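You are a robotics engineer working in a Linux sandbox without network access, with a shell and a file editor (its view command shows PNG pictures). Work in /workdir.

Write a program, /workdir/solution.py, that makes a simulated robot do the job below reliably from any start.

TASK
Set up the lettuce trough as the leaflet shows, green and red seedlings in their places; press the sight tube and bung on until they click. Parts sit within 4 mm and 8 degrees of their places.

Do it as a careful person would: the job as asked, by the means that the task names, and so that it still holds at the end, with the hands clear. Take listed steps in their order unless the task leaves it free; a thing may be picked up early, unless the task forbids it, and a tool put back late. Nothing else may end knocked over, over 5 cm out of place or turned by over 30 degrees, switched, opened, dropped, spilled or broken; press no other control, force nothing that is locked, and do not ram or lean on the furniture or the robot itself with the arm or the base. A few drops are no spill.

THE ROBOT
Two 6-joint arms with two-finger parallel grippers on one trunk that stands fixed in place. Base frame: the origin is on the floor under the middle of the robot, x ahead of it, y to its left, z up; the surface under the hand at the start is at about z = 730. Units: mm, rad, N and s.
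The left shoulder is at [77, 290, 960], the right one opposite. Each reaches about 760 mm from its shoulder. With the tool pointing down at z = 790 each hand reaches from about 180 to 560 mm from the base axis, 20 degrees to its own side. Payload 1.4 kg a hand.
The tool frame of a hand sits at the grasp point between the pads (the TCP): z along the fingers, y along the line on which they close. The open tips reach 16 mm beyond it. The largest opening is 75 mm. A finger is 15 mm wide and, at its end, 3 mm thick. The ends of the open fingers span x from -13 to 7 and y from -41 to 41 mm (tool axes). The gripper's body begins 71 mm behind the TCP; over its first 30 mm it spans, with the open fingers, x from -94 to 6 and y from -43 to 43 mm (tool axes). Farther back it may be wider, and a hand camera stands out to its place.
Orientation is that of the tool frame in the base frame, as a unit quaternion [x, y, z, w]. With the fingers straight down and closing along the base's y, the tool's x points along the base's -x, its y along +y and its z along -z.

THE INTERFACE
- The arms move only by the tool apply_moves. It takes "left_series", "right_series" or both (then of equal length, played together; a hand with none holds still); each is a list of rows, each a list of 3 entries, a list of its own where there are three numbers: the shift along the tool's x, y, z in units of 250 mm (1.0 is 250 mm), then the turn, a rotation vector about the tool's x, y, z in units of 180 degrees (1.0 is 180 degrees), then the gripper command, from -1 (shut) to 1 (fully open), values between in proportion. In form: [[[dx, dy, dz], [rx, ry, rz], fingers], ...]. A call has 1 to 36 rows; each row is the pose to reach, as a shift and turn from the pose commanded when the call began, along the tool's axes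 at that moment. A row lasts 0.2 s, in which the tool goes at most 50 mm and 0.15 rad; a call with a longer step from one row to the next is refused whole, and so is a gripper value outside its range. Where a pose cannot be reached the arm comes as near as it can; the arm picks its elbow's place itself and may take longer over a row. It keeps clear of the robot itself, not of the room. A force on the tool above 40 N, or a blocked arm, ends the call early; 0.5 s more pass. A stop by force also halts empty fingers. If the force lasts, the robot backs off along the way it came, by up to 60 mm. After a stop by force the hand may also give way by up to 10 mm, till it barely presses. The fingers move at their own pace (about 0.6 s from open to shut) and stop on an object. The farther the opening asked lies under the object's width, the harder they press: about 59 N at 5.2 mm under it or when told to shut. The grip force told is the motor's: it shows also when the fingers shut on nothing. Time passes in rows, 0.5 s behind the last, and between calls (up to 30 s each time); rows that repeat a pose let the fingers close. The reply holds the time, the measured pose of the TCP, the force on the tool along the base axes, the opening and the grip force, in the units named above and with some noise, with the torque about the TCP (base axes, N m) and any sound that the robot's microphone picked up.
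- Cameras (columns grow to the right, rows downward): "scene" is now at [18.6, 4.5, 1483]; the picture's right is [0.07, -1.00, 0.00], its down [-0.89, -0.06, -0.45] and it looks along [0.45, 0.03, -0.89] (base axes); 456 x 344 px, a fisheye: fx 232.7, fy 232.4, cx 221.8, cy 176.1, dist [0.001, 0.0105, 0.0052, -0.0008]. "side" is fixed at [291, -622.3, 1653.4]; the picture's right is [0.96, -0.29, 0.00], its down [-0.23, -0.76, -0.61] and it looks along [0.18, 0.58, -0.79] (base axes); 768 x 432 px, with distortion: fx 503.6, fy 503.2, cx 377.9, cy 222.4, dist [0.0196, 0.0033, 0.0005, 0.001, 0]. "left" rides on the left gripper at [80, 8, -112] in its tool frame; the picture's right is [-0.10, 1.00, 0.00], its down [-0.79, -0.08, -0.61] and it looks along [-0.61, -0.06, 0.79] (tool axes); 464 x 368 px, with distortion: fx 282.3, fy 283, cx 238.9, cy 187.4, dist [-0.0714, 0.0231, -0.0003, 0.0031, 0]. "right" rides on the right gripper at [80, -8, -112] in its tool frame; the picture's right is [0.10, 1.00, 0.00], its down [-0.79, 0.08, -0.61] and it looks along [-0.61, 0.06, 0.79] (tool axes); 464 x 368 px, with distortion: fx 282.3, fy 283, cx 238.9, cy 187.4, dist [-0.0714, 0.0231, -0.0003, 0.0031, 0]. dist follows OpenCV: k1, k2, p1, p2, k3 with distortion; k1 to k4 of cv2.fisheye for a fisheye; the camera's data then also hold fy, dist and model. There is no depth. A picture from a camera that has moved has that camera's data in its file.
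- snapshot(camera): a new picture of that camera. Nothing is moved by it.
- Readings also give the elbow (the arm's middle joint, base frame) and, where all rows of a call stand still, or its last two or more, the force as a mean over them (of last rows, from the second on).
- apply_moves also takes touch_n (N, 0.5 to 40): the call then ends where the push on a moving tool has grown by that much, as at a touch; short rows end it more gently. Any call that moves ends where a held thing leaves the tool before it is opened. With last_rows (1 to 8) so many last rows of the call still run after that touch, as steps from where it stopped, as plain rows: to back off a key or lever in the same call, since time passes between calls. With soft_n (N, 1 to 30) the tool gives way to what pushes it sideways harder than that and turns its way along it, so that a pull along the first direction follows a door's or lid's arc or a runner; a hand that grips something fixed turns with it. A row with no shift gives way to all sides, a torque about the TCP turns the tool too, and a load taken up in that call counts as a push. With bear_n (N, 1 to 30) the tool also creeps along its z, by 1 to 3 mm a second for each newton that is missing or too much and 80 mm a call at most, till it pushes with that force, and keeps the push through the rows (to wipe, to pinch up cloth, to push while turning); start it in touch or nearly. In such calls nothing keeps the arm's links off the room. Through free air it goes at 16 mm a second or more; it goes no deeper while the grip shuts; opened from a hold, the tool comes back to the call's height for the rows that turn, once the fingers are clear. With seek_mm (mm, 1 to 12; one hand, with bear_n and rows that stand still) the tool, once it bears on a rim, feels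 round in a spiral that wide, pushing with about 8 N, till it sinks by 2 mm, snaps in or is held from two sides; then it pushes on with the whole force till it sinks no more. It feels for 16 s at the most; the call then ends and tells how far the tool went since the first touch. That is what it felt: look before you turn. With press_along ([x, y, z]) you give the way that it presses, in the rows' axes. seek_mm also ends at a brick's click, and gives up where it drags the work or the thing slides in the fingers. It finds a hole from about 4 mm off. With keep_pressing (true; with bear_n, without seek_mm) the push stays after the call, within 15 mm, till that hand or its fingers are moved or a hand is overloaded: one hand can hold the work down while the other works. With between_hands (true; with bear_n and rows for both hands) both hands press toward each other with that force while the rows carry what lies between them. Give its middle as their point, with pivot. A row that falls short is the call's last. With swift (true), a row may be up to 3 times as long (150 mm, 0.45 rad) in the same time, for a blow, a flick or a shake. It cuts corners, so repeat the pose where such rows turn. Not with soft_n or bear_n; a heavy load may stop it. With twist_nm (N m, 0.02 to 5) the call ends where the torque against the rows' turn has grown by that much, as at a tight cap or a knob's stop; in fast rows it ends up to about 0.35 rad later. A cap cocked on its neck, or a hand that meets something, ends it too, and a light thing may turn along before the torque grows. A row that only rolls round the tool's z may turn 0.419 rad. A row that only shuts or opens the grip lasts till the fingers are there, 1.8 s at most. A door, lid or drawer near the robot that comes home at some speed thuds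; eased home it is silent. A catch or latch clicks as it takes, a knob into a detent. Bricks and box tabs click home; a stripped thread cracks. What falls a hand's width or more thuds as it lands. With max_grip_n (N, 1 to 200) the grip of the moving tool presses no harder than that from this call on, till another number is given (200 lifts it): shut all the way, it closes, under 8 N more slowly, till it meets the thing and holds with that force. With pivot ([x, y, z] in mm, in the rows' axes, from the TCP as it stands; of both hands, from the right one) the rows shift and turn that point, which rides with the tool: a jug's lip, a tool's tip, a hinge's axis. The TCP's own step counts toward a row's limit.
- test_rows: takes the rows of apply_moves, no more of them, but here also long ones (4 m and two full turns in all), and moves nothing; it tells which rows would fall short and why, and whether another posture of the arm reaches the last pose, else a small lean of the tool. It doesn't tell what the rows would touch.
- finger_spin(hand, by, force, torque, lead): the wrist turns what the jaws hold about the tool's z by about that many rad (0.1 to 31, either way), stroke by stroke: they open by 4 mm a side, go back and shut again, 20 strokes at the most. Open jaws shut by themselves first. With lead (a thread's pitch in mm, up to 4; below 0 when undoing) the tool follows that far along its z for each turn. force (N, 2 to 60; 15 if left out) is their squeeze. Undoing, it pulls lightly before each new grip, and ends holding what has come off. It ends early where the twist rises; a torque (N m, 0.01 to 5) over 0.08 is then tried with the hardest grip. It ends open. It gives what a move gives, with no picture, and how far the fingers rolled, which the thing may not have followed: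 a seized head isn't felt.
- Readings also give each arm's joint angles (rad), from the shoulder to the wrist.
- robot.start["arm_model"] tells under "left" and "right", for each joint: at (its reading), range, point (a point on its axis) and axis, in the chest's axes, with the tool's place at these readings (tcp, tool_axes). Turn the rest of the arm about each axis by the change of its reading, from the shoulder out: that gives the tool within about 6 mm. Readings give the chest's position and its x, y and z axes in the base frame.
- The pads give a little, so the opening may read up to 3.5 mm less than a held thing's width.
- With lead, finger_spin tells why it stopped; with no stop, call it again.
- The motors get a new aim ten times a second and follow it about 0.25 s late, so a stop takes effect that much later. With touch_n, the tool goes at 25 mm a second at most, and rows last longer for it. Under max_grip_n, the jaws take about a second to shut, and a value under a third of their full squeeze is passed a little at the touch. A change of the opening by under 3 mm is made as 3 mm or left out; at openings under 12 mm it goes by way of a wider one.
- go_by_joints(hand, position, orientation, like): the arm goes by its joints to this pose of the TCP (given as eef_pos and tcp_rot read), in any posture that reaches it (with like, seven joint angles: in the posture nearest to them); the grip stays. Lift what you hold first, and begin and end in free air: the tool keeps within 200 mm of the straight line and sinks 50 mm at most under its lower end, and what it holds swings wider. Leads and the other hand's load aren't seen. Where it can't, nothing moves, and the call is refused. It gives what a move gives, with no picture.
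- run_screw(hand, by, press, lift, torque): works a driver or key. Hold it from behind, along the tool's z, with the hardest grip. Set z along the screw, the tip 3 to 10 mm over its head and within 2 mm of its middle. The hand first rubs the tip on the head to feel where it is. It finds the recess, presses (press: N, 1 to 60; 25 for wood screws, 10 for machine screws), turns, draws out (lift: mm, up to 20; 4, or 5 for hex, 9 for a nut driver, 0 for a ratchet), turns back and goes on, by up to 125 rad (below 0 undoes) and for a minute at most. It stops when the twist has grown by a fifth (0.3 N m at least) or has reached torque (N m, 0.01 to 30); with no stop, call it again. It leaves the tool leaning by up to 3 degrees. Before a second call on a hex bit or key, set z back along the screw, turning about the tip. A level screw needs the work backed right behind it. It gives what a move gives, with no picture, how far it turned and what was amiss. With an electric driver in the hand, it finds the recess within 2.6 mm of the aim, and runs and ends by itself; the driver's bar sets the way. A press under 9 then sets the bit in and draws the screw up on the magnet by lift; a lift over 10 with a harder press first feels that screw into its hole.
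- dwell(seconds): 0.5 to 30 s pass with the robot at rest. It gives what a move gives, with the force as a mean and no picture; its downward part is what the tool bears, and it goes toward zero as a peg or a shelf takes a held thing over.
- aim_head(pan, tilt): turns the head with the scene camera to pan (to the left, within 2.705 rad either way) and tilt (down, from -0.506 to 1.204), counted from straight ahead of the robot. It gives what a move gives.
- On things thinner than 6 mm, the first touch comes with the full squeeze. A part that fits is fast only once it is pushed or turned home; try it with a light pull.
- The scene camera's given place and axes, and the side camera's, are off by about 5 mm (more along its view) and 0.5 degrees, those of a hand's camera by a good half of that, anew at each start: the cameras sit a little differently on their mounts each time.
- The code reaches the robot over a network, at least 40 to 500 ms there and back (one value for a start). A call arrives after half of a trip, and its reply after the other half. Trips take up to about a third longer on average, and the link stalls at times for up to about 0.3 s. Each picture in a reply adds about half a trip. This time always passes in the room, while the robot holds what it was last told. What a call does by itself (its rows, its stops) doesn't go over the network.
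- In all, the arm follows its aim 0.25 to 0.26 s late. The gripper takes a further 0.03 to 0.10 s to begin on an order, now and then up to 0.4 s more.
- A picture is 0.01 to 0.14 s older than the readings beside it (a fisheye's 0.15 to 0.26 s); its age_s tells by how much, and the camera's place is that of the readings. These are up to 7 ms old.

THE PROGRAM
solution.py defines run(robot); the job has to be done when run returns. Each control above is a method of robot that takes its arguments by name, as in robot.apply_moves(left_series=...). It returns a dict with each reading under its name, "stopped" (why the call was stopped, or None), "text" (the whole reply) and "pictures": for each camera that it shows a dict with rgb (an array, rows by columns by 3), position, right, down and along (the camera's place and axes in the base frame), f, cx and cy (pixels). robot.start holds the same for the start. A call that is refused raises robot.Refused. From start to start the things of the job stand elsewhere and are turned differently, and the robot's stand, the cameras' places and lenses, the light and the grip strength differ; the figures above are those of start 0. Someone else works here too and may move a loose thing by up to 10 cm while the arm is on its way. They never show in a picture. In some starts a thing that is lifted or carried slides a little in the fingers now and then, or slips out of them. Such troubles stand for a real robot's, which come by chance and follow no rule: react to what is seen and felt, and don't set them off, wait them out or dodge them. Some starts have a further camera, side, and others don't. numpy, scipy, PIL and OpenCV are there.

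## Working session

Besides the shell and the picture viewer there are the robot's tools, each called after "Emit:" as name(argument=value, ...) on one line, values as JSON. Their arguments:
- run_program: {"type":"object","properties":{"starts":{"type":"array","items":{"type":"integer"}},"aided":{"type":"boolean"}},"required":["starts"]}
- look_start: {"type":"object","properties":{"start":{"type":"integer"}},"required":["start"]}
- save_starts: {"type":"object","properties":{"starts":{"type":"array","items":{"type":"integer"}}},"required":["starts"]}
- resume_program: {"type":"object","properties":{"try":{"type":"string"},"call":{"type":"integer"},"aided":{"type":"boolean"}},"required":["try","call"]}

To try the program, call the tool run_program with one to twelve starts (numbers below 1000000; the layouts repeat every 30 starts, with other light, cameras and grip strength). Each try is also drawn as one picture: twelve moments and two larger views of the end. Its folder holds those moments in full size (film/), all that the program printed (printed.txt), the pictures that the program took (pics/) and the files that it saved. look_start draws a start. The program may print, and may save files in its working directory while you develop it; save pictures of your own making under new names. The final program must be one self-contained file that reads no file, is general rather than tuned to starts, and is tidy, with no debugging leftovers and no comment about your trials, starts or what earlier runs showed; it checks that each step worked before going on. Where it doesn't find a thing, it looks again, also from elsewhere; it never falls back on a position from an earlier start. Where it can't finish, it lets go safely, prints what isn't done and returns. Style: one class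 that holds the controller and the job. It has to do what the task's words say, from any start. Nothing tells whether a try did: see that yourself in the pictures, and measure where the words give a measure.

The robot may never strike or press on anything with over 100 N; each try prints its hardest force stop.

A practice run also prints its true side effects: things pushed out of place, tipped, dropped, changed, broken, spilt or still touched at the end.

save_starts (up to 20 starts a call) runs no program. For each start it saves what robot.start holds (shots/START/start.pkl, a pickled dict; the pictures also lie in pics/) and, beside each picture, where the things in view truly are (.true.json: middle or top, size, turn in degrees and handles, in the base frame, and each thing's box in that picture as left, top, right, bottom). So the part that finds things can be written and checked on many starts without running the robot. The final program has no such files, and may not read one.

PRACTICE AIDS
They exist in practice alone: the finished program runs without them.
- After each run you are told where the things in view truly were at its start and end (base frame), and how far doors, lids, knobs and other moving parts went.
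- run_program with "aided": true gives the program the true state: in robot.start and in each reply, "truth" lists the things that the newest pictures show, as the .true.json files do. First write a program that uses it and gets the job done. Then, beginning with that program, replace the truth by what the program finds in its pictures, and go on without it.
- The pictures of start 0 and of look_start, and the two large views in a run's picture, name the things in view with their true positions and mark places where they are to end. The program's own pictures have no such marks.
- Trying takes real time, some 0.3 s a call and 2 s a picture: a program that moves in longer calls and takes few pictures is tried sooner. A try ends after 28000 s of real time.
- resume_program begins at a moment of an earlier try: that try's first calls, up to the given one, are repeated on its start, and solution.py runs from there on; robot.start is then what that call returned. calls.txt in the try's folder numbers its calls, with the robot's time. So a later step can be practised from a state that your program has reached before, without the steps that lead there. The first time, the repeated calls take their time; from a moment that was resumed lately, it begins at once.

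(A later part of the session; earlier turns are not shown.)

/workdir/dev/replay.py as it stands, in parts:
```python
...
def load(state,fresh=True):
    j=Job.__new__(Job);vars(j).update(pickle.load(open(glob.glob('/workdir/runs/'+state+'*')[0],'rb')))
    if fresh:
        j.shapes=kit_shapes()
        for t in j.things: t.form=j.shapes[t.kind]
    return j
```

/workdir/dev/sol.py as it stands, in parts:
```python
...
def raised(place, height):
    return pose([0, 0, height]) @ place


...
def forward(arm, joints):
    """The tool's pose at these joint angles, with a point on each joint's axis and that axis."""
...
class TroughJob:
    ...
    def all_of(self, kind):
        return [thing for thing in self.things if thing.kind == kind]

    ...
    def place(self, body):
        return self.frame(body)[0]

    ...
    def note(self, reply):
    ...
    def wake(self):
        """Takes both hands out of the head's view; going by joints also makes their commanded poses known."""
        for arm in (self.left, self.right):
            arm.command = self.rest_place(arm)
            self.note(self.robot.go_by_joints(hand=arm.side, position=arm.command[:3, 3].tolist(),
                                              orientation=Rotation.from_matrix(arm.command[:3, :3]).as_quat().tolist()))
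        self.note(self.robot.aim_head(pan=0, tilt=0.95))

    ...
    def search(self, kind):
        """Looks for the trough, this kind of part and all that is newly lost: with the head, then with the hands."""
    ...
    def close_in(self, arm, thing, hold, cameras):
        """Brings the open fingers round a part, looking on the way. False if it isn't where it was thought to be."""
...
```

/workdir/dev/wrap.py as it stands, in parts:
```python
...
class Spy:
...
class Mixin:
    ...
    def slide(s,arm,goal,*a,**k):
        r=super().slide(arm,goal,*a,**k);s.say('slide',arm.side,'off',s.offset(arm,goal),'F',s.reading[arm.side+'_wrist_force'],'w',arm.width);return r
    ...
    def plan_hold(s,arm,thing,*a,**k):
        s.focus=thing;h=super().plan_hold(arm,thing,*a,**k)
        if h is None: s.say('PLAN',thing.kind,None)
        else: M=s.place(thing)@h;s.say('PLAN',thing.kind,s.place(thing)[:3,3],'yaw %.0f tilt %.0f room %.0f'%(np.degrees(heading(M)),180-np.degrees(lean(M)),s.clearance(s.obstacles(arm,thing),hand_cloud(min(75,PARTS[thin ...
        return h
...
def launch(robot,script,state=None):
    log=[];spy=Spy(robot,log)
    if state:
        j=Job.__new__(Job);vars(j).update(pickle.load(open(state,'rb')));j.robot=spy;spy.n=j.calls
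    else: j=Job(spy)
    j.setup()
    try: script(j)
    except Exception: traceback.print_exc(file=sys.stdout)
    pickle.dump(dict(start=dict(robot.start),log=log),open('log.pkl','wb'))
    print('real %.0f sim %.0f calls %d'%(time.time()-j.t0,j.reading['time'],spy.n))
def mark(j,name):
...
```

Emit:
run_program(starts=[5,6], aided=true)

```text
start 5: the program ran to its end; ended at 258 s after 198 calls; force stops 0; side effects: trough plant broken; trough plant broken; picture: runs/026_start5/film.png
truly, at the start (base frame, mm): lettuce trough middle [477.0, 31.0, 773.0], turned -89.0 degrees; level float middle [637.0, -202.0, 783.0], turned -89.0 degrees; trough lid middle [651.0, 33.0, 755.0], turned -89.0 degrees; net cup middle [451.0, 266.0, 761.0], turned -89.0 degrees; green lettuce seedling middle [458.0, -279.0, 777.0], turned -89.0 degrees; net cup middle [450.0, 341.0, 761.0], turned -89.0 degrees; red lettuce seedling middle [457.0, -204.0, 777.0], turned -39.0 degrees; net cup middle [449.0, 416.0, 761.0], turned -89.0 degrees; green lettuce seedling middle [538.0, -278.0, 777.0], turned 11.0 degrees; net cup middle [531.0, 267.0, 761.0], turned -89.0 degrees; red lettuce seedling middle [458.0, -354.0, 777.0], turned 61.0 degrees; net cup middle [530.0, 342.0, 761.0], turned -89.0 degrees; green lettuce seedling middle [538.0, -353.0, 777.0], turned 111.0 degrees; net cup middle [529.0, 417.0, 761.0], turned -89.0 degrees; red lettuce seedling middle [537.0, -203.0, 777.0], turned 161.0 degrees; sight tube middle [638.0, -277.0, 762.0], turned -89.0 degrees
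truly, at the end (base frame, mm): lettuce trough middle [477.0, 31.0, 773.0], turned -89.0 degrees; level float middle [637.0, -202.0, 783.0], turned -89.0 degrees; trough lid middle [651.0, 33.0, 755.0], turned -89.0 degrees; net cup middle [451.0, 266.0, 761.0], turned -89.0 degrees; green lettuce seedling middle [458.0, -280.0, 777.0], turned -89.0 degrees; net cup middle [450.0, 341.0, 761.0], turned -89.0 degrees; red lettuce seedling middle [457.0, -204.0, 777.0], turned -39.0 degrees; net cup middle [449.0, 416.0, 761.0], turned -89.0 degrees; green lettuce seedling middle [538.0, -278.0, 777.0], turned 11.0 degrees; net cup middle [531.0, 267.0, 761.0], turned -89.0 degrees; red lettuce seedling middle [458.0, -354.0, 777.0], turned 61.0 degrees; net cup middle [530.0, 342.0, 761.0], turned -89.0 degrees; green lettuce seedling middle [538.0, -353.0, 777.0], turned 111.0 degrees; net cup middle [529.0, 417.0, 761.0], turned -89.0 degrees; red lettuce seedling middle [537.0, -203.0, 777.0], turned 161.0 degrees; sight tube middle [638.0, -277.0, 762.0], turned -89.0 degrees
commanded pose is now the measured one']
GRIP ask 29 lim 6 t 1.8 29.2 3.8 [(29.2, 3.9), (29.2, 3.6)]
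   # 107 TEXT ['stopped in row 2 (right hand): the held thing left the tool; the commanded pose is now the measured one']
GRIP ask 28.6 lim 6 t 1.6 28.5 6.8 [(28.5, 7.0), (28.5, 7.0)]
GRIP ask 28.2 lim 6 t 1.4 29.0 5.4 [(29.0, 4.5), (29.0, 5.4)]
GRIP ask 27.8 lim 6 t 1.7 28.5 7.3 [(28.5, 7.0), (28.5, 6.7)]
GRIP ask 27.4 lim 6 t 1.8 28.5 7.1 [(28.5, 6.3), (28.5, 6.9)]
GRIP ask 27 lim 6 t 1.7 28.5 7.3 [(28.5, 8.1), (28.5, 7.9)]
GRIP ask 26.5 lim 6 t 1.5 29.0 4.4 [(29.0, 4.1), (29.0, 4.6)]
GRIP ask 29.6 lim 6 t 1.4 28.5 6.8 [(28.5, 6.7), (28.5, 6.9)]
#135 t180 look right jump [0.3 0.8 0.2] 0.1 seed42:0.60 seed47:0.60  | seedling true [ -24.4 -310.6   38. ] tilt 0 err [2.2 0.8 0.5] lean 0.0
#136 t182 slide right off [-1.4  0.4 -0.2] F [-0.4, -0.8, -0.6] w 39.5
#136 t182 PLAN seedling [ 544.7 -200.8  737.3] yaw 12 tilt 20 room 18 real 186
#137 t186 travel right [ 545.2 -200.7  845.4] off [-1.8  0.5  0.3] w 55.5
#138 t186 look right jump [0.  0.2 0.6] 0.3   | seedling true [  55.9 -235.    38. ] tilt 0 err [2.  0.3 0.5] lean 0.0
#139 t189 settle right off [ 0.3  0.1 -0.5] ang 0.3 lag [[-8, -22, -17, -14, -13, -11], [8, 22, 13, 16, 12, 10]]
#140 t189 look right jump [0.5 0.4 0.3] 0.2 seed5:0.00  | seedling true [  55.9 -235.    38. ] tilt 0 err [2.1 0.5 0.5] lean 0.0
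GRIP ask 31.5 lim 10 t 3.3 31.0 2.4 [(31.0, 2.3), (31.0, 2.3)]
GRIP ask 31 lim 10 t 1.7 31.2 0.1 [(31.2, 0.1), (31.2, 0.0)]
GRIP ask 30.5 lim 10 t 1.4 31.2 0.1 [(31.2, 0.0), (31.2, 0.0)]
GRIP ask 30 lim 10 t 1.3 31.5 0.0 [(31.5, 0.0), (31.5, 0.0)]
GRIP ask 29.6 lim 10 t 1.3 30.5 0.0 [(30.5, 0.0), (30.5, 0.0)]
GRIP ask 29.3 lim 10 t 1.4 28.5 0.1 [(28.5, 0.1), (28.5, 0.1)]
GRIP ask 29 lim 10 t 1.6 30.5 0.0 [(30.5, 0.0), (30.5, 0.0)]
GRIP ask 28.6 lim 10 t 1.9 27.5 0.1 [(27.5, 0.1), (27.5, 0.0)]
GRIP ask 28.2 lim 10 t 1.5 29.5 0.1 [(29.5, 0.1), (29.5, 0.0)]
GRIP ask 27.8 lim 10 t 1.3 27.5 0.0 [(27.5, 0.0), (27.5, 0.1)]
GRIP ask 27.4 lim 10 t 1.8 27.8 0.2 [(27.8, 0.1), (27.8, 0.0)]
GRIP ask 27 lim 10 t 1.4 27.8 0.1 [(27.8, 0.0), (27.8, 0.1)]
GRIP ask 26.5 lim 10 t 1.6 25.5 7.7 [(25.5, 8.1), (25.5, 7.9)]
GRIP ask 29.6 lim 10 t 1.2 30.5 0.0 [(30.5, 0.2), (30.5, 0.1)]
#197 t255 look right jump [-0.   0.9  0.4] 0.1 seed5:0.00 seed47:0.70  | seedling true [  55.9 -235.    38. ] tilt 0 err [ 2.  -1.   0.5] lean 0.0
#198 t258 slide right off [-0.7 -0.2 -2.9] F [0.2, -0.2, -0.3] w 39.5
real 250 sim 258 calls 198

start 6: the program ran to its end; ended at 287 s after 198 calls; force stops 0; side effects: trough plant broken; trough plant broken; trough plant broken; picture: runs/026_start6/film.png
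truly, at the start (base frame, mm): lettuce trough middle [480.0, 35.0, 773.0], turned -90.0 degrees; level float middle [637.0, -200.0, 783.0], turned -90.0 degrees; trough lid middle [654.0, 35.0, 755.0], turned -90.0 degrees; net cup middle [458.0, 270.0, 761.0], turned -90.0 degrees; green lettuce seedling middle [457.0, -275.0, 777.0], turned -90.0 degrees; net cup middle [458.0, 345.0, 761.0], turned -90.0 degrees; red lettuce seedling middle [457.0, -200.0, 777.0], turned -40.0 degrees; net cup middle [458.0, 420.0, 761.0], turned -90.0 degrees; green lettuce seedling middle [537.0, -275.0, 777.0], turned 10.0 degrees; net cup middle [538.0, 270.0, 761.0], turned -90.0 degrees; red lettuce seedling middle [457.0, -350.0, 777.0], turned 60.0 degrees; net cup middle [538.0, 345.0, 761.0], turned -90.0 degrees; green lettuce seedling middle [537.0, -350.0, 777.0], turned 110.0 degrees; net cup middle [538.0, 420.0, 761.0], turned -90.0 degrees; red lettuce seedling middle [537.0, -200.0, 777.0], turned 160.0 degrees; sight tube middle [637.0, -275.0, 762.0], turned -90.0 degrees
truly, at the end (base frame, mm): lettuce trough middle [480.0, 35.0, 773.0], turned -90.0 degrees; level float middle [637.0, -200.0, 783.0], turned -90.0 degrees; trough lid middle [654.0, 35.0, 755.0], turned -90.0 degrees; net cup middle [458.0, 270.0, 761.0], turned -90.0 degrees; green lettuce seedling middle [457.0, -275.0, 777.0], turned -90.0 degrees; net cup middle [458.0, 345.0, 761.0], turned -90.0 degrees; red lettuce seedling middle [457.0, -200.0, 777.0], turned -40.0 degrees; net cup middle [458.0, 420.0, 761.0], turned -90.0 degrees; green lettuce seedling middle [537.0, -275.0, 777.0], turned 10.0 degrees; net cup middle [538.0, 270.0, 761.0], turned -90.0 degrees; red lettuce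 seedling middle [457.0, -350.0, 777.0], turned 60.0 degrees; net cup middle [538.0, 345.0, 761.0], turned -90.0 degrees; green lettuce seedling middle [537.0, -350.0, 777.0], turned 110.0 degrees; net cup middle [538.0, 420.0, 761.0], turned -90.0 degrees; red lettuce seedling middle [537.0, -200.0, 777.0], turned 160.0 degrees; sight tube middle [637.0, -275.0, 762.0], turned -90.0 degrees
), (27.3, 0.0)]
GRIP ask 28.2 lim 6 t 1.7 27.3 0.1 [(27.3, 0.1), (27.3, 0.0)]
GRIP ask 27.8 lim 6 t 1.7 27.3 0.1 [(27.3, 0.1), (27.3, 0.0)]
GRIP ask 27.4 lim 6 t 1.8 27.3 0.1 [(27.3, 0.0), (27.3, 0.1)]
GRIP ask 27 lim 6 t 1.8 27.3 0.1 [(27.3, 0.0), (27.3, 0.0)]
GRIP ask 26.5 lim 6 t 1.8 27.3 0.0 [(27.3, 0.0), (27.3, 0.0)]
GRIP ask 29.6 lim 6 t 1.7 30.3 0.1 [(30.3, 0.1), (30.3, 0.0)]
#135 t196 look right jump [0.  0.2 0.1] 0.1 seed45:0.29 seed42:0.57 seed14:0.79  | seedling true [ -23. -310.   38.] tilt 1 err [ 0.4 -0.4  0.5] lean 0.0
#136 t200 slide right off [-0.1  0.2  0.8] F [1.5, -0.2, 0.8] w 40.4
#136 t200 PLAN seedling [ 475.9 -345.2  740.3] yaw -6 tilt 20 room 20 real 180
#137 t203 travel right [ 476.4 -345.3  848.4] off [-1.3 -2.  -1.5] w 56.2
#138 t203 look right jump [ 0.3 -0.4 -0.7] 0.1 seed31:0.61  | seedling true [ -23. -385.   38.] tilt 0 err [ 0.2 -1.1  0.5] lean 0.0
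#139 t206 settle right off [-0.6 -0.6 -1.4] ang 0.4 lag [[-8, -22, -17, -17, -13, -13], [7, 21, 15, 16, 12, 11]]
#140 t206 look right jump [ 0.7 -0.2 -0.1] 0.1 seed43:0.60  | seedling true [ -23. -385.   38.] tilt 0 err [ 0.2 -1.   0.5] lean 0.0
GRIP ask 31.5 lim 10 t 3.0 32.2 0.1 [(32.2, 0.1), (32.2, 0.1)]
GRIP ask 31 lim 10 t 1.4 29.8 6.1 [(29.8, 6.0), (29.8, 6.6)]
GRIP ask 30.5 lim 10 t 2.1 30.4 3.1 [(30.4, 3.5), (30.4, 3.9)]
   # 153 TEXT ['stopped in row 2 (right hand): the held thing left the tool; the commanded pose is now the measured one']
GRIP ask 30 lim 10 t 1.6 29.8 5.9 [(29.8, 5.9), (29.8, 5.3)]
   # 157 TEXT ['stopped in row 2 (right hand): the held thing left the tool; the commanded pose is now the measured one']
GRIP ask 29.6 lim 10 t 1.7 30.0 0.0 [(30.0, 0.1), (30.0, 0.1)]
GRIP ask 29.3 lim 10 t 1.5 30.0 0.0 [(30.0, 0.0), (30.0, 0.1)]
GRIP ask 29 lim 10 t 2.1 28.1 0.1 [(28.1, 0.0), (28.1, 0.0)]
GRIP ask 28.6 lim 10 t 1.5 28.3 0.0 [(28.3, 0.2), (28.3, 0.1)]
GRIP ask 28.2 lim 10 t 2.2 27.4 0.1 [(27.4, 0.0), (27.4, 0.0)]
GRIP ask 27.8 lim 10 t 1.7 28.3 0.1 [(28.3, 0.0), (28.3, 0.0)]
GRIP ask 27.4 lim 10 t 1.8 27.4 0.1 [(27.4, 0.0), (27.4, 0.0)]
GRIP ask 27 lim 10 t 1.8 28.5 0.1 [(28.5, 0.1), (28.5, 0.0)]
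GRIP ask 26.5 lim 10 t 2.3 25.6 1.3 [(25.6, 1.2), (25.6, 1.4)]
GRIP ask 29.6 lim 10 t 1.7 30.8 0.0 [(30.8, 0.2), (30.8, 0.0)]
#197 t283 look right jump [ 0.2 -0.3 -0.2] 0.1 seed44:0.59 seed44:0.64  | seedling true [ -23. -385.   38.] tilt 0 err [-0.7 -4.   0.5] lean 0.0
#198 t287 slide right off [ 0.   0.1 -0.1] F [0.3, 0.6, -0.7] w 39.8
real 250 sim 287 calls 198
```

```bash
cd /workdir/runs; for r in 026_start5 026_start6; do echo $r; grep -E "GRIP|TEXT|PLAN" $r/printed.txt | cut -c1-110 | head -34; done
```

```text
026_start5
#12 t32 PLAN seedling [ 464.9 -201.9  736. ] yaw 14 tilt 20 room 17 real 35
GRIP ask 31.5 lim 200 t 1.6 32.0 0.1 [(32.0, 0.1), (32.0, 0.0)]
GRIP ask 31 lim 200 t 5.8 31.2 1.8 [(31.2, 1.7), (31.2, 1.7)]
GRIP ask 30.5 lim 200 t 1.2 30.8 3.6 [(30.8, 2.8), (30.8, 3.0)]
GRIP ask 30 lim 200 t 1.0 30.5 3.8 [(30.5, 4.4), (30.5, 4.5)]
GRIP ask 29.6 lim 200 t 1.1 30.2 4.5 [(30.2, 4.8), (30.2, 5.0)]
   # 37 TEXT ['stopped in row 2 (right hand): the held thing left the tool; the commanded pose is now the meas
GRIP ask 29.3 lim 200 t 1.4 29.0 0.8 [(29.0, 0.1), (29.0, 0.1)]
GRIP ask 29 lim 200 t 1.2 29.0 0.2 [(29.0, 0.1), (29.0, 0.0)]
GRIP ask 28.6 lim 200 t 1.1 28.0 0.2 [(28.0, 0.1), (28.0, 0.0)]
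GRIP ask 28.2 lim 200 t 1.0 28.0 0.1 [(28.0, 0.1), (28.0, 0.2)]
GRIP ask 27.8 lim 200 t 1.2 28.0 0.2 [(28.0, 0.1), (28.0, 0.0)]
GRIP ask 27.4 lim 200 t 1.1 27.0 0.0 [(27.0, 0.0), (27.0, 0.1)]
GRIP ask 27 lim 200 t 1.2 27.0 0.1 [(27.0, 0.1), (27.0, 0.0)]
GRIP ask 26.5 lim 200 t 1.2 26.2 0.8 [(26.2, 1.1), (26.2, 1.0)]
GRIP ask 29.6 lim 200 t 1.2 29.2 0.1 [(29.2, 0.1), (29.2, 0.1)]
#74 t107 PLAN seedling [ 465.7 -277.1  736.8] yaw 3 tilt 20 room 19 real 103
GRIP ask 31.5 lim 6 t 3.2 32.2 0.1 [(32.2, 0.0), (32.2, 0.0)]
GRIP ask 31 lim 6 t 1.3 30.8 2.8 [(30.8, 3.7), (30.8, 3.6)]
GRIP ask 30.5 lim 6 t 1.2 30.0 7.0 [(30.0, 7.6), (30.0, 7.2)]
GRIP ask 30 lim 6 t 1.6 30.0 7.8 [(30.0, 7.1), (30.0, 7.6)]
GRIP ask 29.6 lim 6 t 1.4 30.8 3.9 [(30.8, 4.4), (30.8, 4.1)]
GRIP ask 29.3 lim 6 t 1.3 30.5 4.6 [(30.5, 4.2), (30.5, 5.0)]
   # 103 TEXT ['stopped in row 2 (right hand): the held thing left the tool; the commanded pose is now the mea
GRIP ask 29 lim 6 t 1.8 29.2 3.8 [(29.2, 3.9), (29.2, 3.6)]
   # 107 TEXT ['stopped in row 2 (right hand): the held thing left the tool; the commanded pose is now the mea
GRIP ask 28.6 lim 6 t 1.6 28.5 6.8 [(28.5, 7.0), (28.5, 7.0)]
GRIP ask 28.2 lim 6 t 1.4 29.0 5.4 [(29.0, 4.5), (29.0, 5.4)]
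GRIP ask 27.8 lim 6 t 1.7 28.5 7.3 [(28.5, 7.0), (28.5, 6.7)]
GRIP ask 27.4 lim 6 t 1.8 28.5 7.1 [(28.5, 6.3), (28.5, 6.9)]
GRIP ask 27 lim 6 t 1.7 28.5 7.3 [(28.5, 8.1), (28.5, 7.9)]
GRIP ask 26.5 lim 6 t 1.5 29.0 4.4 [(29.0, 4.1), (29.0, 4.6)]
GRIP ask 29.6 lim 6 t 1.4 28.5 6.8 [(28.5, 6.7), (28.5, 6.9)]
#136 t182 PLAN seedling [ 544.7 -200.8  737.3] yaw 12 tilt 20 room 18 real 186
026_start6
#12 t32 PLAN seedling [ 475.6 -194.2  742. ] yaw 14 tilt 20 room 17 real 34
GRIP ask 31.5 lim 200 t 1.9 31.9 0.1 [(31.9, 0.1), (31.9, 0.0)]
GRIP ask 31 lim 200 t 1.3 31.3 1.2 [(31.3, 1.2), (31.3, 1.8)]
GRIP ask 30.5 lim 200 t 1.2 30.8 2.5 [(30.8, 2.5), (30.8, 2.6)]
GRIP ask 30 lim 200 t 1.3 30.4 3.4 [(30.4, 3.8), (30.4, 3.4)]
GRIP ask 29.6 lim 200 t 1.4 30.3 4.3 [(30.3, 4.2), (30.3, 3.9)]
GRIP ask 29.3 lim 200 t 1.3 30.1 4.8 [(30.1, 4.1), (30.1, 4.5)]
GRIP ask 29 lim 200 t 1.6 29.4 7.4 [(29.4, 7.9), (29.4, 7.3)]
GRIP ask 28.6 lim 200 t 1.3 29.7 6.0 [(29.7, 6.3), (29.7, 6.0)]
GRIP ask 28.2 lim 200 t 1.6 29.2 7.6 [(29.2, 7.7), (29.2, 8.1)]
GRIP ask 27.8 lim 200 t 1.6 28.8 8.6 [(28.8, 8.6), (28.8, 8.1)]
   # 57 TEXT ['stopped in row 2 (right hand): the held thing left the tool; the commanded pose is now the meas
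GRIP ask 27.4 lim 200 t 1.6 27.9 4.9 [(27.9, 4.8), (27.9, 4.9)]
GRIP ask 27 lim 200 t 1.4 27.8 5.1 [(27.8, 4.9), (27.8, 5.1)]
GRIP ask 26.5 lim 200 t 1.1 27.3 6.9 [(27.3, 7.2), (27.3, 7.6)]
GRIP ask 29.6 lim 200 t 1.4 29.4 0.4 [(29.4, 0.7), (29.4, 0.3)]
#74 t114 PLAN seedling [ 475.8 -269.8  740.3] yaw 4 tilt 20 room 21 real 120
GRIP ask 31.5 lim 6 t 3.2 32.4 0.1 [(32.4, 0.0), (32.4, 0.1)]
GRIP ask 31 lim 6 t 1.6 30.9 2.8 [(30.9, 2.2), (30.9, 2.1)]
   # 87 TEXT ['stopped in row 2 (right hand): the held thing left the tool; the commanded pose is now the meas
GRIP ask 30.5 lim 6 t 1.6 30.6 3.5 [(30.6, 2.7), (30.6, 3.4)]
GRIP ask 30 lim 6 t 1.6 30.4 3.7 [(30.4, 3.8), (30.4, 3.9)]
   # 96 TEXT ['stopped in row 1 (right hand): the held thing left the tool; the commanded pose is now the meas
GRIP ask 29.6 lim 6 t 1.7 29.2 15.2 [(29.2, 0.0), (29.2, 0.1)]
GRIP ask 29.3 lim 6 t 1.6 30.3 0.1 [(30.3, 0.0), (30.3, 0.1)]
GRIP ask 29 lim 6 t 1.6 28.3 0.1 [(28.3, 0.1), (28.3, 0.1)]
GRIP ask 28.6 lim 6 t 1.7 27.3 0.0 [(27.3, 0.0), (27.3, 0.0)]
GRIP ask 28.2 lim 6 t 1.7 27.3 0.1 [(27.3, 0.1), (27.3, 0.0)]
GRIP ask 27.8 lim 6 t 1.7 27.3 0.1 [(27.3, 0.1), (27.3, 0.0)]
GRIP ask 27.4 lim 6 t 1.8 27.3 0.1 [(27.3, 0.0), (27.3, 0.1)]
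GRIP ask 27 lim 6 t 1.8 27.3 0.1 [(27.3, 0.0), (27.3, 0.0)]
GRIP ask 26.5 lim 6 t 1.8 27.3 0.0 [(27.3, 0.0), (27.3, 0.0)]
GRIP ask 29.6 lim 6 t 1.7 30.3 0.1 [(30.3, 0.1), (30.3, 0.0)]
#136 t200 PLAN seedling [ 475.9 -345.2  740.3] yaw -6 tilt 20 room 20 real 180
```

```bash
cd /workdir/dev; python3 - <<'E'
s=open('wrap.py').read()
s=s.replace("    log=[];spy=Spy(robot,log)\n","    log=[];spy=Spy(robot,log);real=sys.stdout;sys.stdout=open('trace.txt','w',buffering=1)\n")
s=s.replace("    print('real %.0f sim %.0f calls %d'%(time.time()-j.t0,j.reading['time'],spy.n))","    sys.stdout=real\n    print(*[l[:150] for l in open('trace.txt') if 'not done' in l or 'Error' in l or 'SUM' in l][-8:],'real %.0f sim %.0f calls %d'%(time.time()-j.t0,j.reading['time'],spy.n))")
open('wrap.py','w').write(s)
E
cat pl.sh; sed -i 's/printed.txt/trace.txt/' pl.sh; for r in ../runs/025*; do cp $r/printed.txt $r/trace.txt; done
cat > /workdir/solution.py <<'E'
import sys
sys.path.insert(0,'/workdir/dev')
from wrap import *
def script(j):
    j.wake();j.search('seedling')
    arm=j.right
    def rows(ws,lim):
        j.note(j.robot.apply_moves(right_series=[[[0,0,0],[0,0,0],2*w/75-1] for w in ws],max_grip_n=lim))
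        if j.reading['stopped']: arm.command=forward(arm,arm.joints)[0]
        return arm.width,j.reading['right_grasp_force']
    S={'shut6':lambda:rows([0,0],6),'shut3':lambda:rows([0,0],3),'pos40':lambda:rows([30,30],200),
       'pos34':lambda:(rows([33.5,33.5],200),rows([30,30],200))[1],'ramp':lambda:rows([36.6,36.6,33.3,33.3,30,30],200),'shut1':lambda:rows([0,0],1.5)}
    names=list(S);k0=int(abs(j.robot.start['left_eef_pos'][0])*10)%6
    ths=sorted(j.all_of('seedling'),key=lambda t:np.hypot(*j.place(t)[:2,3]))
    for n,th in enumerate(ths):
        hold=j.plan_hold(arm,th,j.place(th));arm.opening=56
        if not j.close_in(arm,th,hold,[arm.camera]): continue
        name=names[(n+k0)%6];out=[]
        for c in range(22):
            rows([40,40],200)
            w,f=S[name]();out.append((w,f))
            if w+f/3.5<30.3 or (f<1 and w<30.3): break
        print('GRIP',name,len(out),out)
        rows([56,56],200);arm.opening=56
        j.slide(arm,raised(j.place(arm),70))
def run(robot): launch(robot,script)
E
```

```text
#!/bin/bash
# pl.sh RUNDIRPREFIX from to
f=$(ls /workdir/runs/$1*/printed.txt)
awk -v a=$2 -v b=$3 '{if (match($0,/# ?[0-9]+/)) {n=substr($0,RSTART+1,RLENGTH-1)+0}; if (n>=a && n<=b && $1!="MARK") print}' $f | sed -e 's/ lag \[\[.*//' -e 's/ t[0-9]* / /' -e 's/  */ /g' | cut -c1-${4:-210}
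```

Emit:
run_program(starts=[5,6,7,8])

```text
start 5: the program ran to its end; ended at 333 s after 223 calls; force stops 0; side effects: trough plant broken; trough plant broken; picture: runs/027_start5/film.png
truly, at the start (base frame, mm): lettuce trough middle [477.0, 31.0, 773.0], turned -89.0 degrees; level float middle [637.0, -202.0, 783.0], turned -89.0 degrees; trough lid middle [651.0, 33.0, 755.0], turned -89.0 degrees; net cup middle [451.0, 266.0, 761.0], turned -89.0 degrees; green lettuce seedling middle [458.0, -279.0, 777.0], turned -89.0 degrees; net cup middle [450.0, 341.0, 761.0], turned -89.0 degrees; red lettuce seedling middle [457.0, -204.0, 777.0], turned -39.0 degrees; net cup middle [449.0, 416.0, 761.0], turned -89.0 degrees; green lettuce seedling middle [538.0, -278.0, 777.0], turned 11.0 degrees; net cup middle [531.0, 267.0, 761.0], turned -89.0 degrees; red lettuce seedling middle [458.0, -354.0, 777.0], turned 61.0 degrees; net cup middle [530.0, 342.0, 761.0], turned -89.0 degrees; green lettuce seedling middle [538.0, -353.0, 777.0], turned 111.0 degrees; net cup middle [529.0, 417.0, 761.0], turned -89.0 degrees; red lettuce seedling middle [537.0, -203.0, 777.0], turned 161.0 degrees; sight tube middle [638.0, -277.0, 762.0], turned -89.0 degrees
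truly, at the end (base frame, mm): lettuce trough middle [477.0, 31.0, 773.0], turned -89.0 degrees; level float middle [637.0, -202.0, 783.0], turned -89.0 degrees; trough lid middle [651.0, 33.0, 755.0], turned -89.0 degrees; net cup middle [451.0, 266.0, 761.0], turned -89.0 degrees; green lettuce seedling middle [458.0, -279.0, 777.0], turned -89.0 degrees; net cup middle [450.0, 341.0, 761.0], turned -89.0 degrees; red lettuce seedling middle [457.0, -204.0, 777.0], turned -39.0 degrees; net cup middle [449.0, 416.0, 761.0], turned -89.0 degrees; green lettuce seedling middle [537.0, -278.0, 777.0], turned 12.0 degrees; net cup middle [531.0, 267.0, 761.0], turned -89.0 degrees; red lettuce seedling middle [459.0, -353.0, 777.0], turned 62.0 degrees; net cup middle [530.0, 342.0, 761.0], turned -89.0 degrees; green lettuce seedling middle [539.0, -352.0, 777.0], turned 110.0 degrees; net cup middle [529.0, 417.0, 761.0], turned -89.0 degrees; red lettuce seedling middle [537.0, -204.0, 777.0], turned 161.0 degrees; sight tube middle [638.0, -277.0, 762.0], turned -89.0 degrees
real 375 sim 333 calls 223

start 6: the program ran to its end; ended at 217 s after 119 calls; force stops 0; side effects: trough plant broken; trough plant broken; trough plant broken; trough plant broken; trough plant broken; trough plant broken; picture: runs/027_start6/film.png
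truly, at the start (base frame, mm): lettuce trough middle [480.0, 35.0, 773.0], turned -90.0 degrees; level float middle [637.0, -200.0, 783.0], turned -90.0 degrees; trough lid middle [654.0, 35.0, 755.0], turned -90.0 degrees; net cup middle [458.0, 270.0, 761.0], turned -90.0 degrees; green lettuce seedling middle [457.0, -275.0, 777.0], turned -90.0 degrees; net cup middle [458.0, 345.0, 761.0], turned -90.0 degrees; red lettuce seedling middle [457.0, -200.0, 777.0], turned -40.0 degrees; net cup middle [458.0, 420.0, 761.0], turned -90.0 degrees; green lettuce seedling middle [537.0, -275.0, 777.0], turned 10.0 degrees; net cup middle [538.0, 270.0, 761.0], turned -90.0 degrees; red lettuce seedling middle [457.0, -350.0, 777.0], turned 60.0 degrees; net cup middle [538.0, 345.0, 761.0], turned -90.0 degrees; green lettuce seedling middle [537.0, -350.0, 777.0], turned 110.0 degrees; net cup middle [538.0, 420.0, 761.0], turned -90.0 degrees; red lettuce seedling middle [537.0, -200.0, 777.0], turned 160.0 degrees; sight tube middle [637.0, -275.0, 762.0], turned -90.0 degrees
truly, at the end (base frame, mm): lettuce trough middle [480.0, 35.0, 773.0], turned -90.0 degrees; level float middle [637.0, -200.0, 783.0], turned -90.0 degrees; trough lid middle [654.0, 35.0, 755.0], turned -90.0 degrees; net cup middle [458.0, 270.0, 761.0], turned -90.0 degrees; green lettuce seedling middle [457.0, -275.0, 777.0], turned -90.0 degrees; net cup middle [458.0, 345.0, 761.0], turned -90.0 degrees; red lettuce seedling middle [457.0, -198.0, 777.0], turned -40.0 degrees; net cup middle [458.0, 420.0, 761.0], turned -90.0 degrees; green lettuce seedling middle [537.0, -275.0, 777.0], turned 10.0 degrees; net cup middle [538.0, 270.0, 761.0], turned -90.0 degrees; red lettuce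 seedling middle [457.0, -351.0, 777.0], turned 61.0 degrees; net cup middle [538.0, 345.0, 761.0], turned -90.0 degrees; green lettuce seedling middle [537.0, -350.0, 777.0], turned 110.0 degrees; net cup middle [538.0, 420.0, 761.0], turned -90.0 degrees; red lettuce seedling middle [537.0, -199.0, 777.0], turned 160.0 degrees; sight tube middle [637.0, -275.0, 762.0], turned -90.0 degrees
real 234 sim 216 calls 119

start 7: the program ran to its end; ended at 376 s after 230 calls; force stops 0; side effects: trough plant broken; trough plant broken; trough plant broken; trough plant broken; picture: runs/027_start7/film.png
truly, at the start (base frame, mm): lettuce trough middle [488.0, 30.0, 773.0], turned -90.0 degrees; level float middle [645.0, -205.0, 783.0], turned -90.0 degrees; trough lid middle [662.0, 30.0, 755.0], turned -90.0 degrees; net cup middle [465.0, 265.0, 761.0], turned -90.0 degrees; green lettuce seedling middle [465.0, -280.0, 777.0], turned -90.0 degrees; net cup middle [465.0, 340.0, 761.0], turned -90.0 degrees; red lettuce seedling middle [465.0, -205.0, 777.0], turned -40.0 degrees; net cup middle [465.0, 415.0, 761.0], turned -90.0 degrees; green lettuce seedling middle [545.0, -280.0, 777.0], turned 10.0 degrees; net cup middle [545.0, 265.0, 761.0], turned -90.0 degrees; red lettuce seedling middle [465.0, -355.0, 777.0], turned 60.0 degrees; net cup middle [545.0, 340.0, 761.0], turned -90.0 degrees; green lettuce seedling middle [545.0, -355.0, 777.0], turned 110.0 degrees; net cup middle [545.0, 415.0, 761.0], turned -90.0 degrees; red lettuce seedling middle [545.0, -205.0, 777.0], turned 160.0 degrees; sight tube middle [645.0, -280.0, 762.0], turned -90.0 degrees
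truly, at the end (base frame, mm): lettuce trough middle [488.0, 30.0, 773.0], turned -90.0 degrees; level float middle [645.0, -205.0, 783.0], turned -90.0 degrees; trough lid middle [662.0, 30.0, 755.0], turned -90.0 degrees; net cup middle [465.0, 265.0, 761.0], turned -90.0 degrees; green lettuce seedling middle [465.0, -278.0, 777.0], turned -91.0 degrees; net cup middle [465.0, 340.0, 761.0], turned -90.0 degrees; red lettuce seedling middle [465.0, -205.0, 777.0], turned -39.0 degrees; net cup middle [465.0, 415.0, 761.0], turned -90.0 degrees; green lettuce seedling middle [546.0, -279.0, 777.0], turned 8.0 degrees; net cup middle [545.0, 265.0, 761.0], turned -90.0 degrees; red lettuce seedling middle [465.0, -355.0, 777.0], turned 60.0 degrees; net cup middle [545.0, 340.0, 761.0], turned -90.0 degrees; green lettuce seedling middle [545.0, -354.0, 777.0], turned 111.0 degrees; net cup middle [545.0, 415.0, 761.0], turned -90.0 degrees; red lettuce seedling middle [545.0, -206.0, 777.0], turned 160.0 degrees; sight tube middle [645.0, -280.0, 762.0], turned -90.0 degrees
real 385 sim 375 calls 230

start 8: the program ran to its end; ended at 362 s after 222 calls; force stops 0; side effects: trough plant broken; trough plant broken; trough plant broken; picture: runs/027_start8/film.png
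truly, at the start (base frame, mm): lettuce trough middle [488.0, 30.0, 773.0], turned -90.0 degrees; level float middle [645.0, -205.0, 783.0], turned -90.0 degrees; trough lid middle [662.0, 30.0, 755.0], turned -90.0 degrees; net cup middle [465.0, 265.0, 761.0], turned -90.0 degrees; green lettuce seedling middle [465.0, -280.0, 777.0], turned -90.0 degrees; net cup middle [465.0, 340.0, 761.0], turned -90.0 degrees; red lettuce seedling middle [465.0, -205.0, 777.0], turned -40.0 degrees; net cup middle [465.0, 415.0, 761.0], turned -90.0 degrees; green lettuce seedling middle [545.0, -280.0, 777.0], turned 10.0 degrees; net cup middle [545.0, 265.0, 761.0], turned -90.0 degrees; red lettuce seedling middle [465.0, -355.0, 777.0], turned 60.0 degrees; net cup middle [545.0, 340.0, 761.0], turned -90.0 degrees; green lettuce seedling middle [545.0, -355.0, 777.0], turned 110.0 degrees; net cup middle [545.0, 415.0, 761.0], turned -90.0 degrees; red lettuce seedling middle [545.0, -205.0, 777.0], turned 160.0 degrees; sight tube middle [645.0, -280.0, 762.0], turned -90.0 degrees
truly, at the end (base frame, mm): lettuce trough middle [488.0, 30.0, 773.0], turned -90.0 degrees; level float middle [645.0, -205.0, 783.0], turned -90.0 degrees; trough lid middle [662.0, 30.0, 755.0], turned -90.0 degrees; net cup middle [465.0, 265.0, 761.0], turned -90.0 degrees; green lettuce seedling middle [465.0, -280.0, 777.0], turned -90.0 degrees; net cup middle [465.0, 340.0, 761.0], turned -90.0 degrees; red lettuce seedling middle [466.0, -206.0, 777.0], turned -39.0 degrees; net cup middle [465.0, 415.0, 761.0], turned -90.0 degrees; green lettuce seedling middle [545.0, -280.0, 777.0], turned 9.0 degrees; net cup middle [545.0, 265.0, 761.0], turned -90.0 degrees; red lettuce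 seedling middle [465.0, -354.0, 777.0], turned 61.0 degrees; net cup middle [545.0, 340.0, 761.0], turned -90.0 degrees; green lettuce seedling middle [545.0, -354.0, 777.0], turned 110.0 degrees; net cup middle [545.0, 415.0, 761.0], turned -90.0 degrees; red lettuce seedling middle [545.0, -205.0, 777.0], turned 160.0 degrees; sight tube middle [645.0, -280.0, 762.0], turned -90.0 degrees
real 393 sim 362 calls 222
```

```bash
cd /workdir/runs; grep -h GRIP 027*/trace.txt | sort | sed 's/, / /g; s/[()]//g' | cut -c1-230
```

```text
GRIP pos34 1 [29.8 0.0]
GRIP pos34 22 [30.4 4.5 29.6 8.7 30.4 4.2 29.6 9.2 30.4 4.6 29.6 8.9 30.4 4.7 29.6 8.5 30.4 4.1 29.6 8.2 30.4 3.9 29.6 7.7 30.4 4.5 29.6 8.9 30.3 4.9 29.6 8.4 30.3 4.4 29.6 8.6 30.3 4.8 29.6 8.4 30.3 4.6 29.6 9.0]
GRIP pos34 3 [30.6 3.1 30.4 3.7 26.8 4.3]
GRIP pos34 6 [30.4 2.8 29.3 7.3 29.3 7.5 29.6 7.2 29.6 7.5 29.6 0.7]
GRIP pos40 22 [29.5 8.7 30.2 4.2 29.5 8.6 29.5 8.0 30.2 3.8 29.5 8.7 30.2 3.7 29.5 9.4 29.5 8.1 30.2 4.2 29.5 8.1 30.2 4.2 29.5 8.3 30.2 3.7 29.5 8.1 29.5 8.4 29.5 7.7 30.2 3.5 29.5 8.6 29.5 8.1 30.2 4.5 29.5 8.5]
GRIP pos40 22 [30.6 3.0 30.3 4.8 29.6 8.5 30.3 4.6 29.6 8.4 30.3 4.0 29.6 9.0 29.6 7.8 30.3 4.1 29.6 8.8 29.6 8.0 30.3 3.8 29.6 8.5 30.3 4.3 29.6 7.8 30.3 4.5 29.6 8.4 29.6 8.2 30.3 4.5 29.6 7.5 30.3 4.2 29.6 7.9]
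GRIP pos40 3 [29.5 6.9 30.3 3.7 30.0 0.1]
GRIP pos40 3 [29.6 7.7 30.4 4.2 29.6 0.1]
GRIP ramp 11 [30.4 3.9 29.3 7.2 29.3 6.7 29.3 7.2 29.3 6.8 29.3 6.9 29.3 6.6 29.3 7.1 29.3 7.3 28.9 7.0 30.0 0.2]
GRIP ramp 11 [30.5 3.1 30.5 4.5 29.8 8.6 30.5 4.6 29.8 8.9 30.5 4.6 29.8 9.0 30.5 4.6 29.8 8.4 30.5 5.1 30.2 0.0]
GRIP ramp 2 [30.4 3.7 29.8 0.1]
GRIP ramp 2 [30.4 5.1 29.8 0.0]
GRIP shut1 19 [30.4 3.2 30.9 2.2 30.4 2.8 30.3 3.8 30.8 2.3 30.4 3.1 30.8 1.6 30.4 3.2 30.9 2.3 30.4 3.3 30.3 3.5 30.8 2.2 31.0 1.4 30.6 2.9 30.3 3.6 30.8 2.0 30.4 3.5 27.3 15.1 27.4 5.2]
GRIP shut1 22 [30.8 3.4 30.4 4.2 30.8 2.3 30.4 3.7 30.4 4.2 30.8 2.7 30.4 3.4 30.8 2.1 30.4 3.3 30.8 2.3 30.8 2.9 30.4 4.9 30.8 2.7 31.2 1.3 30.8 3.7 30.4 3.3 30.8 2.2 31.2 1.5 30.8 2.7 30.4 3.9 30.8 2.3 31.2 1.6]
GRIP shut1 22 [31.5 1.5 31.0 2.3 30.8 3.9 30.5 4.6 30.5 4.8 31.0 2.7 30.5 4.3 30.5 5.2 31.0 2.9 30.8 3.8 30.5 4.4 31.0 3.5 31.2 2.1 31.0 3.5 31.2 2.3 30.8 3.6 31.2 1.6 30.8 3.4 30.5 4.5 31.0 2.4 31.5 1.8 31.5 0.6]
GRIP shut1 4 [30.4 3.8 30.8 2.4 30.4 3.6 27.5 4.2]
GRIP shut3 17 [30.4 4.3 30.9 3.2 30.6 4.5 30.4 5.0 30.9 2.3 30.6 4.1 31.1 1.8 30.8 3.8 31.1 2.6 30.8 3.9 30.4 4.8 29.9 7.1 30.6 4.2 30.4 4.7 29.9 7.5 31.3 1.9 27.4 1.3]
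GRIP shut3 22 [30.4 3.1 30.4 4.8 30.8 2.7 30.4 4.1 30.4 4.7 30.8 2.5 30.4 4.0 30.4 4.2 30.8 3.3 30.4 3.5 30.4 4.5 29.6 6.3 30.4 3.9 29.6 6.4 29.6 6.7 30.4 3.6 30.8 2.2 30.4 3.5 30.8 2.6 30.4 3.2 30.8 2.2 30.4 3.3]
GRIP shut3 4 [30.9 2.2 30.4 2.7 26.2 17.3 26.2 5.2]
GRIP shut3 9 [30.5 3.9 30.5 4.5 30.8 2.4 30.5 4.1 29.8 6.6 30.5 3.1 30.8 2.3 29.0 10.9 28.2 7.2]
GRIP shut6 13 [29.4 8.2 29.6 8.5 29.6 8.2 30.3 3.8 29.8 6.8 30.4 4.0 29.6 9.3 29.6 8.9 30.3 4.6 29.8 7.8 29.8 8.2 30.4 4.2 27.5 6.1]
GRIP shut6 22 [29.3 4.2 28.9 7.2 28.9 7.2 28.9 7.3 28.9 7.6 28.9 7.5 29.3 6.1 28.9 7.4 28.9 7.7 28.9 7.5 28.9 7.3 28.9 7.3 28.9 6.2 28.9 7.3 28.9 7.8 29.3 5.5 28.9 6.9 28.9 7.1 28.9 6.6 28.9 6.0 29.3 5.9 28.9 6.8]
GRIP shut6 22 [30.5 4.9 30.5 5.2 29.5 5.7 29.0 7.3 29.0 8.6 29.0 8.1 29.0 8.5 29.2 6.8 29.5 6.3 29.5 5.7 29.0 7.7 29.0 8.3 29.2 6.7 29.5 5.8 29.0 8.1 29.2 7.3 29.2 6.2 29.0 7.2 29.0 7.7 29.0 8.2 29.2 7.0 29.0 7.4]
GRIP shut6 3 [30.4 4.2 26.4 15.0 26.6 7.0]
```

```bash
cd /workdir/dev; cat > /workdir/solution.py <<'E'
import pickle,numpy as np
def run(robot):
    out=[];sg=[1];rng=np.random.default_rng(1)
    def rows(ws,move=False,**k):
        if move: sg[0]*=-1
        R=[[[0,0,sg[0]*0.004 if move else 0],[0,0,0],2*w/75-1] for w in ws]
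        r=robot.apply_moves(left_series=R,right_series=R,**k)
        return (r['time'],r['left_gripper_width'],r['right_gripper_width'],r['left_grasp_force'],r['right_grasp_force'])
    for c in range(170):
        step=[3.5,10,20][c%3]
        a=rows([40+step]*2);b=rows([40],True);d=rows([40],True);e=rows([40,40])
        out.append((step,a,b,d,e))
    pickle.dump(out,open('out.pkl','wb'))
E
```

```text
(no output)
```

Emit:
run_program(starts=[6], aided=true)

```text
start 6: the program ran to its end; ended at 808 s after 680 calls; force stops 0; side effects: none; picture: runs/028_start6/film.png
truly, at the start (base frame, mm): lettuce trough middle [480.0, 35.0, 773.0], turned -90.0 degrees; level float middle [637.0, -200.0, 783.0], turned -90.0 degrees; trough lid middle [654.0, 35.0, 755.0], turned -90.0 degrees; net cup middle [458.0, 270.0, 761.0], turned -90.0 degrees; green lettuce seedling middle [457.0, -275.0, 777.0], turned -90.0 degrees; net cup middle [458.0, 345.0, 761.0], turned -90.0 degrees; red lettuce seedling middle [457.0, -200.0, 777.0], turned -40.0 degrees; net cup middle [458.0, 420.0, 761.0], turned -90.0 degrees; green lettuce seedling middle [537.0, -275.0, 777.0], turned 10.0 degrees; net cup middle [538.0, 270.0, 761.0], turned -90.0 degrees; red lettuce seedling middle [457.0, -350.0, 777.0], turned 60.0 degrees; net cup middle [538.0, 345.0, 761.0], turned -90.0 degrees; green lettuce seedling middle [537.0, -350.0, 777.0], turned 110.0 degrees; net cup middle [538.0, 420.0, 761.0], turned -90.0 degrees; red lettuce seedling middle [537.0, -200.0, 777.0], turned 160.0 degrees; sight tube middle [637.0, -275.0, 762.0], turned -90.0 degrees
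truly, at the end (base frame, mm): lettuce trough middle [480.0, 35.0, 773.0], turned -90.0 degrees; level float middle [637.0, -200.0, 783.0], turned -90.0 degrees; trough lid middle [654.0, 35.0, 755.0], turned -90.0 degrees; net cup middle [458.0, 270.0, 761.0], turned -90.0 degrees; green lettuce seedling middle [457.0, -275.0, 777.0], turned -90.0 degrees; net cup middle [458.0, 345.0, 761.0], turned -90.0 degrees; red lettuce seedling middle [457.0, -200.0, 777.0], turned -40.0 degrees; net cup middle [458.0, 420.0, 761.0], turned -90.0 degrees; green lettuce seedling middle [537.0, -275.0, 777.0], turned 10.0 degrees; net cup middle [538.0, 270.0, 761.0], turned -90.0 degrees; red lettuce seedling middle [457.0, -350.0, 777.0], turned 60.0 degrees; net cup middle [538.0, 345.0, 761.0], turned -90.0 degrees; green lettuce seedling middle [537.0, -350.0, 777.0], turned 110.0 degrees; net cup middle [538.0, 420.0, 761.0], turned -90.0 degrees; red lettuce seedling middle [537.0, -200.0, 777.0], turned 160.0 degrees; sight tube middle [637.0, -275.0, 762.0], turned -90.0 degrees
```

```bash
cd /workdir/runs; python3 - <<'E'
import pickle,numpy as np,glob
out=pickle.load(open(glob.glob('028*/out.pkl')[0],'rb'))
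for st in (3.5,10,20):
    print('step',st)
    for h in (1,2):
        A=np.array([[o[1][h],o[2][h],o[3][h],o[4][h],o[2][h+2],o[2][0]-o[1][0],o[3][0]-o[2][0]] for o in out if o[0]==st])
        med=np.median(A,0);print(' hand',h,'median',med,'n',len(A),'ends',dict(zip(*np.unique(A[:,3],return_counts=True))),'starts',dict(zip(*np.unique(A[:,0],return_counts=True))))
        for a in A:
            if (abs(a[:4]-med[:4])>1.4).any(): print('    ',a.round(1))
E
```

```text
step 3.5
 hand 1 median [43.9 40.  40.  40.   0.   1.5  0.9] n 57 ends {np.float64(40.0): np.int64(57)} starts {np.float64(43.9): np.int64(57)}
 hand 2 median [43.9 40.  40.  40.   0.1  1.5  0.9] n 57 ends {np.float64(40.0): np.int64(57)} starts {np.float64(43.9): np.int64(57)}
step 10
 hand 1 median [49.9 40.  40.  40.   0.1  1.4  0.9] n 57 ends {np.float64(40.0): np.int64(57)} starts {np.float64(49.9): np.int64(57)}
 hand 2 median [49.9 40.  40.  40.   0.1  1.4  0.9] n 57 ends {np.float64(40.0): np.int64(57)} starts {np.float64(49.9): np.int64(57)}
step 20
 hand 1 median [60.  40.  40.  40.   0.   1.5  0.9] n 56 ends {np.float64(40.0): np.int64(56)} starts {np.float64(60.0): np.int64(56)}
 hand 2 median [60.  40.  40.  40.   0.1  1.5  0.9] n 56 ends {np.float64(40.0): np.int64(56)} starts {np.float64(60.0): np.int64(56)}
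```

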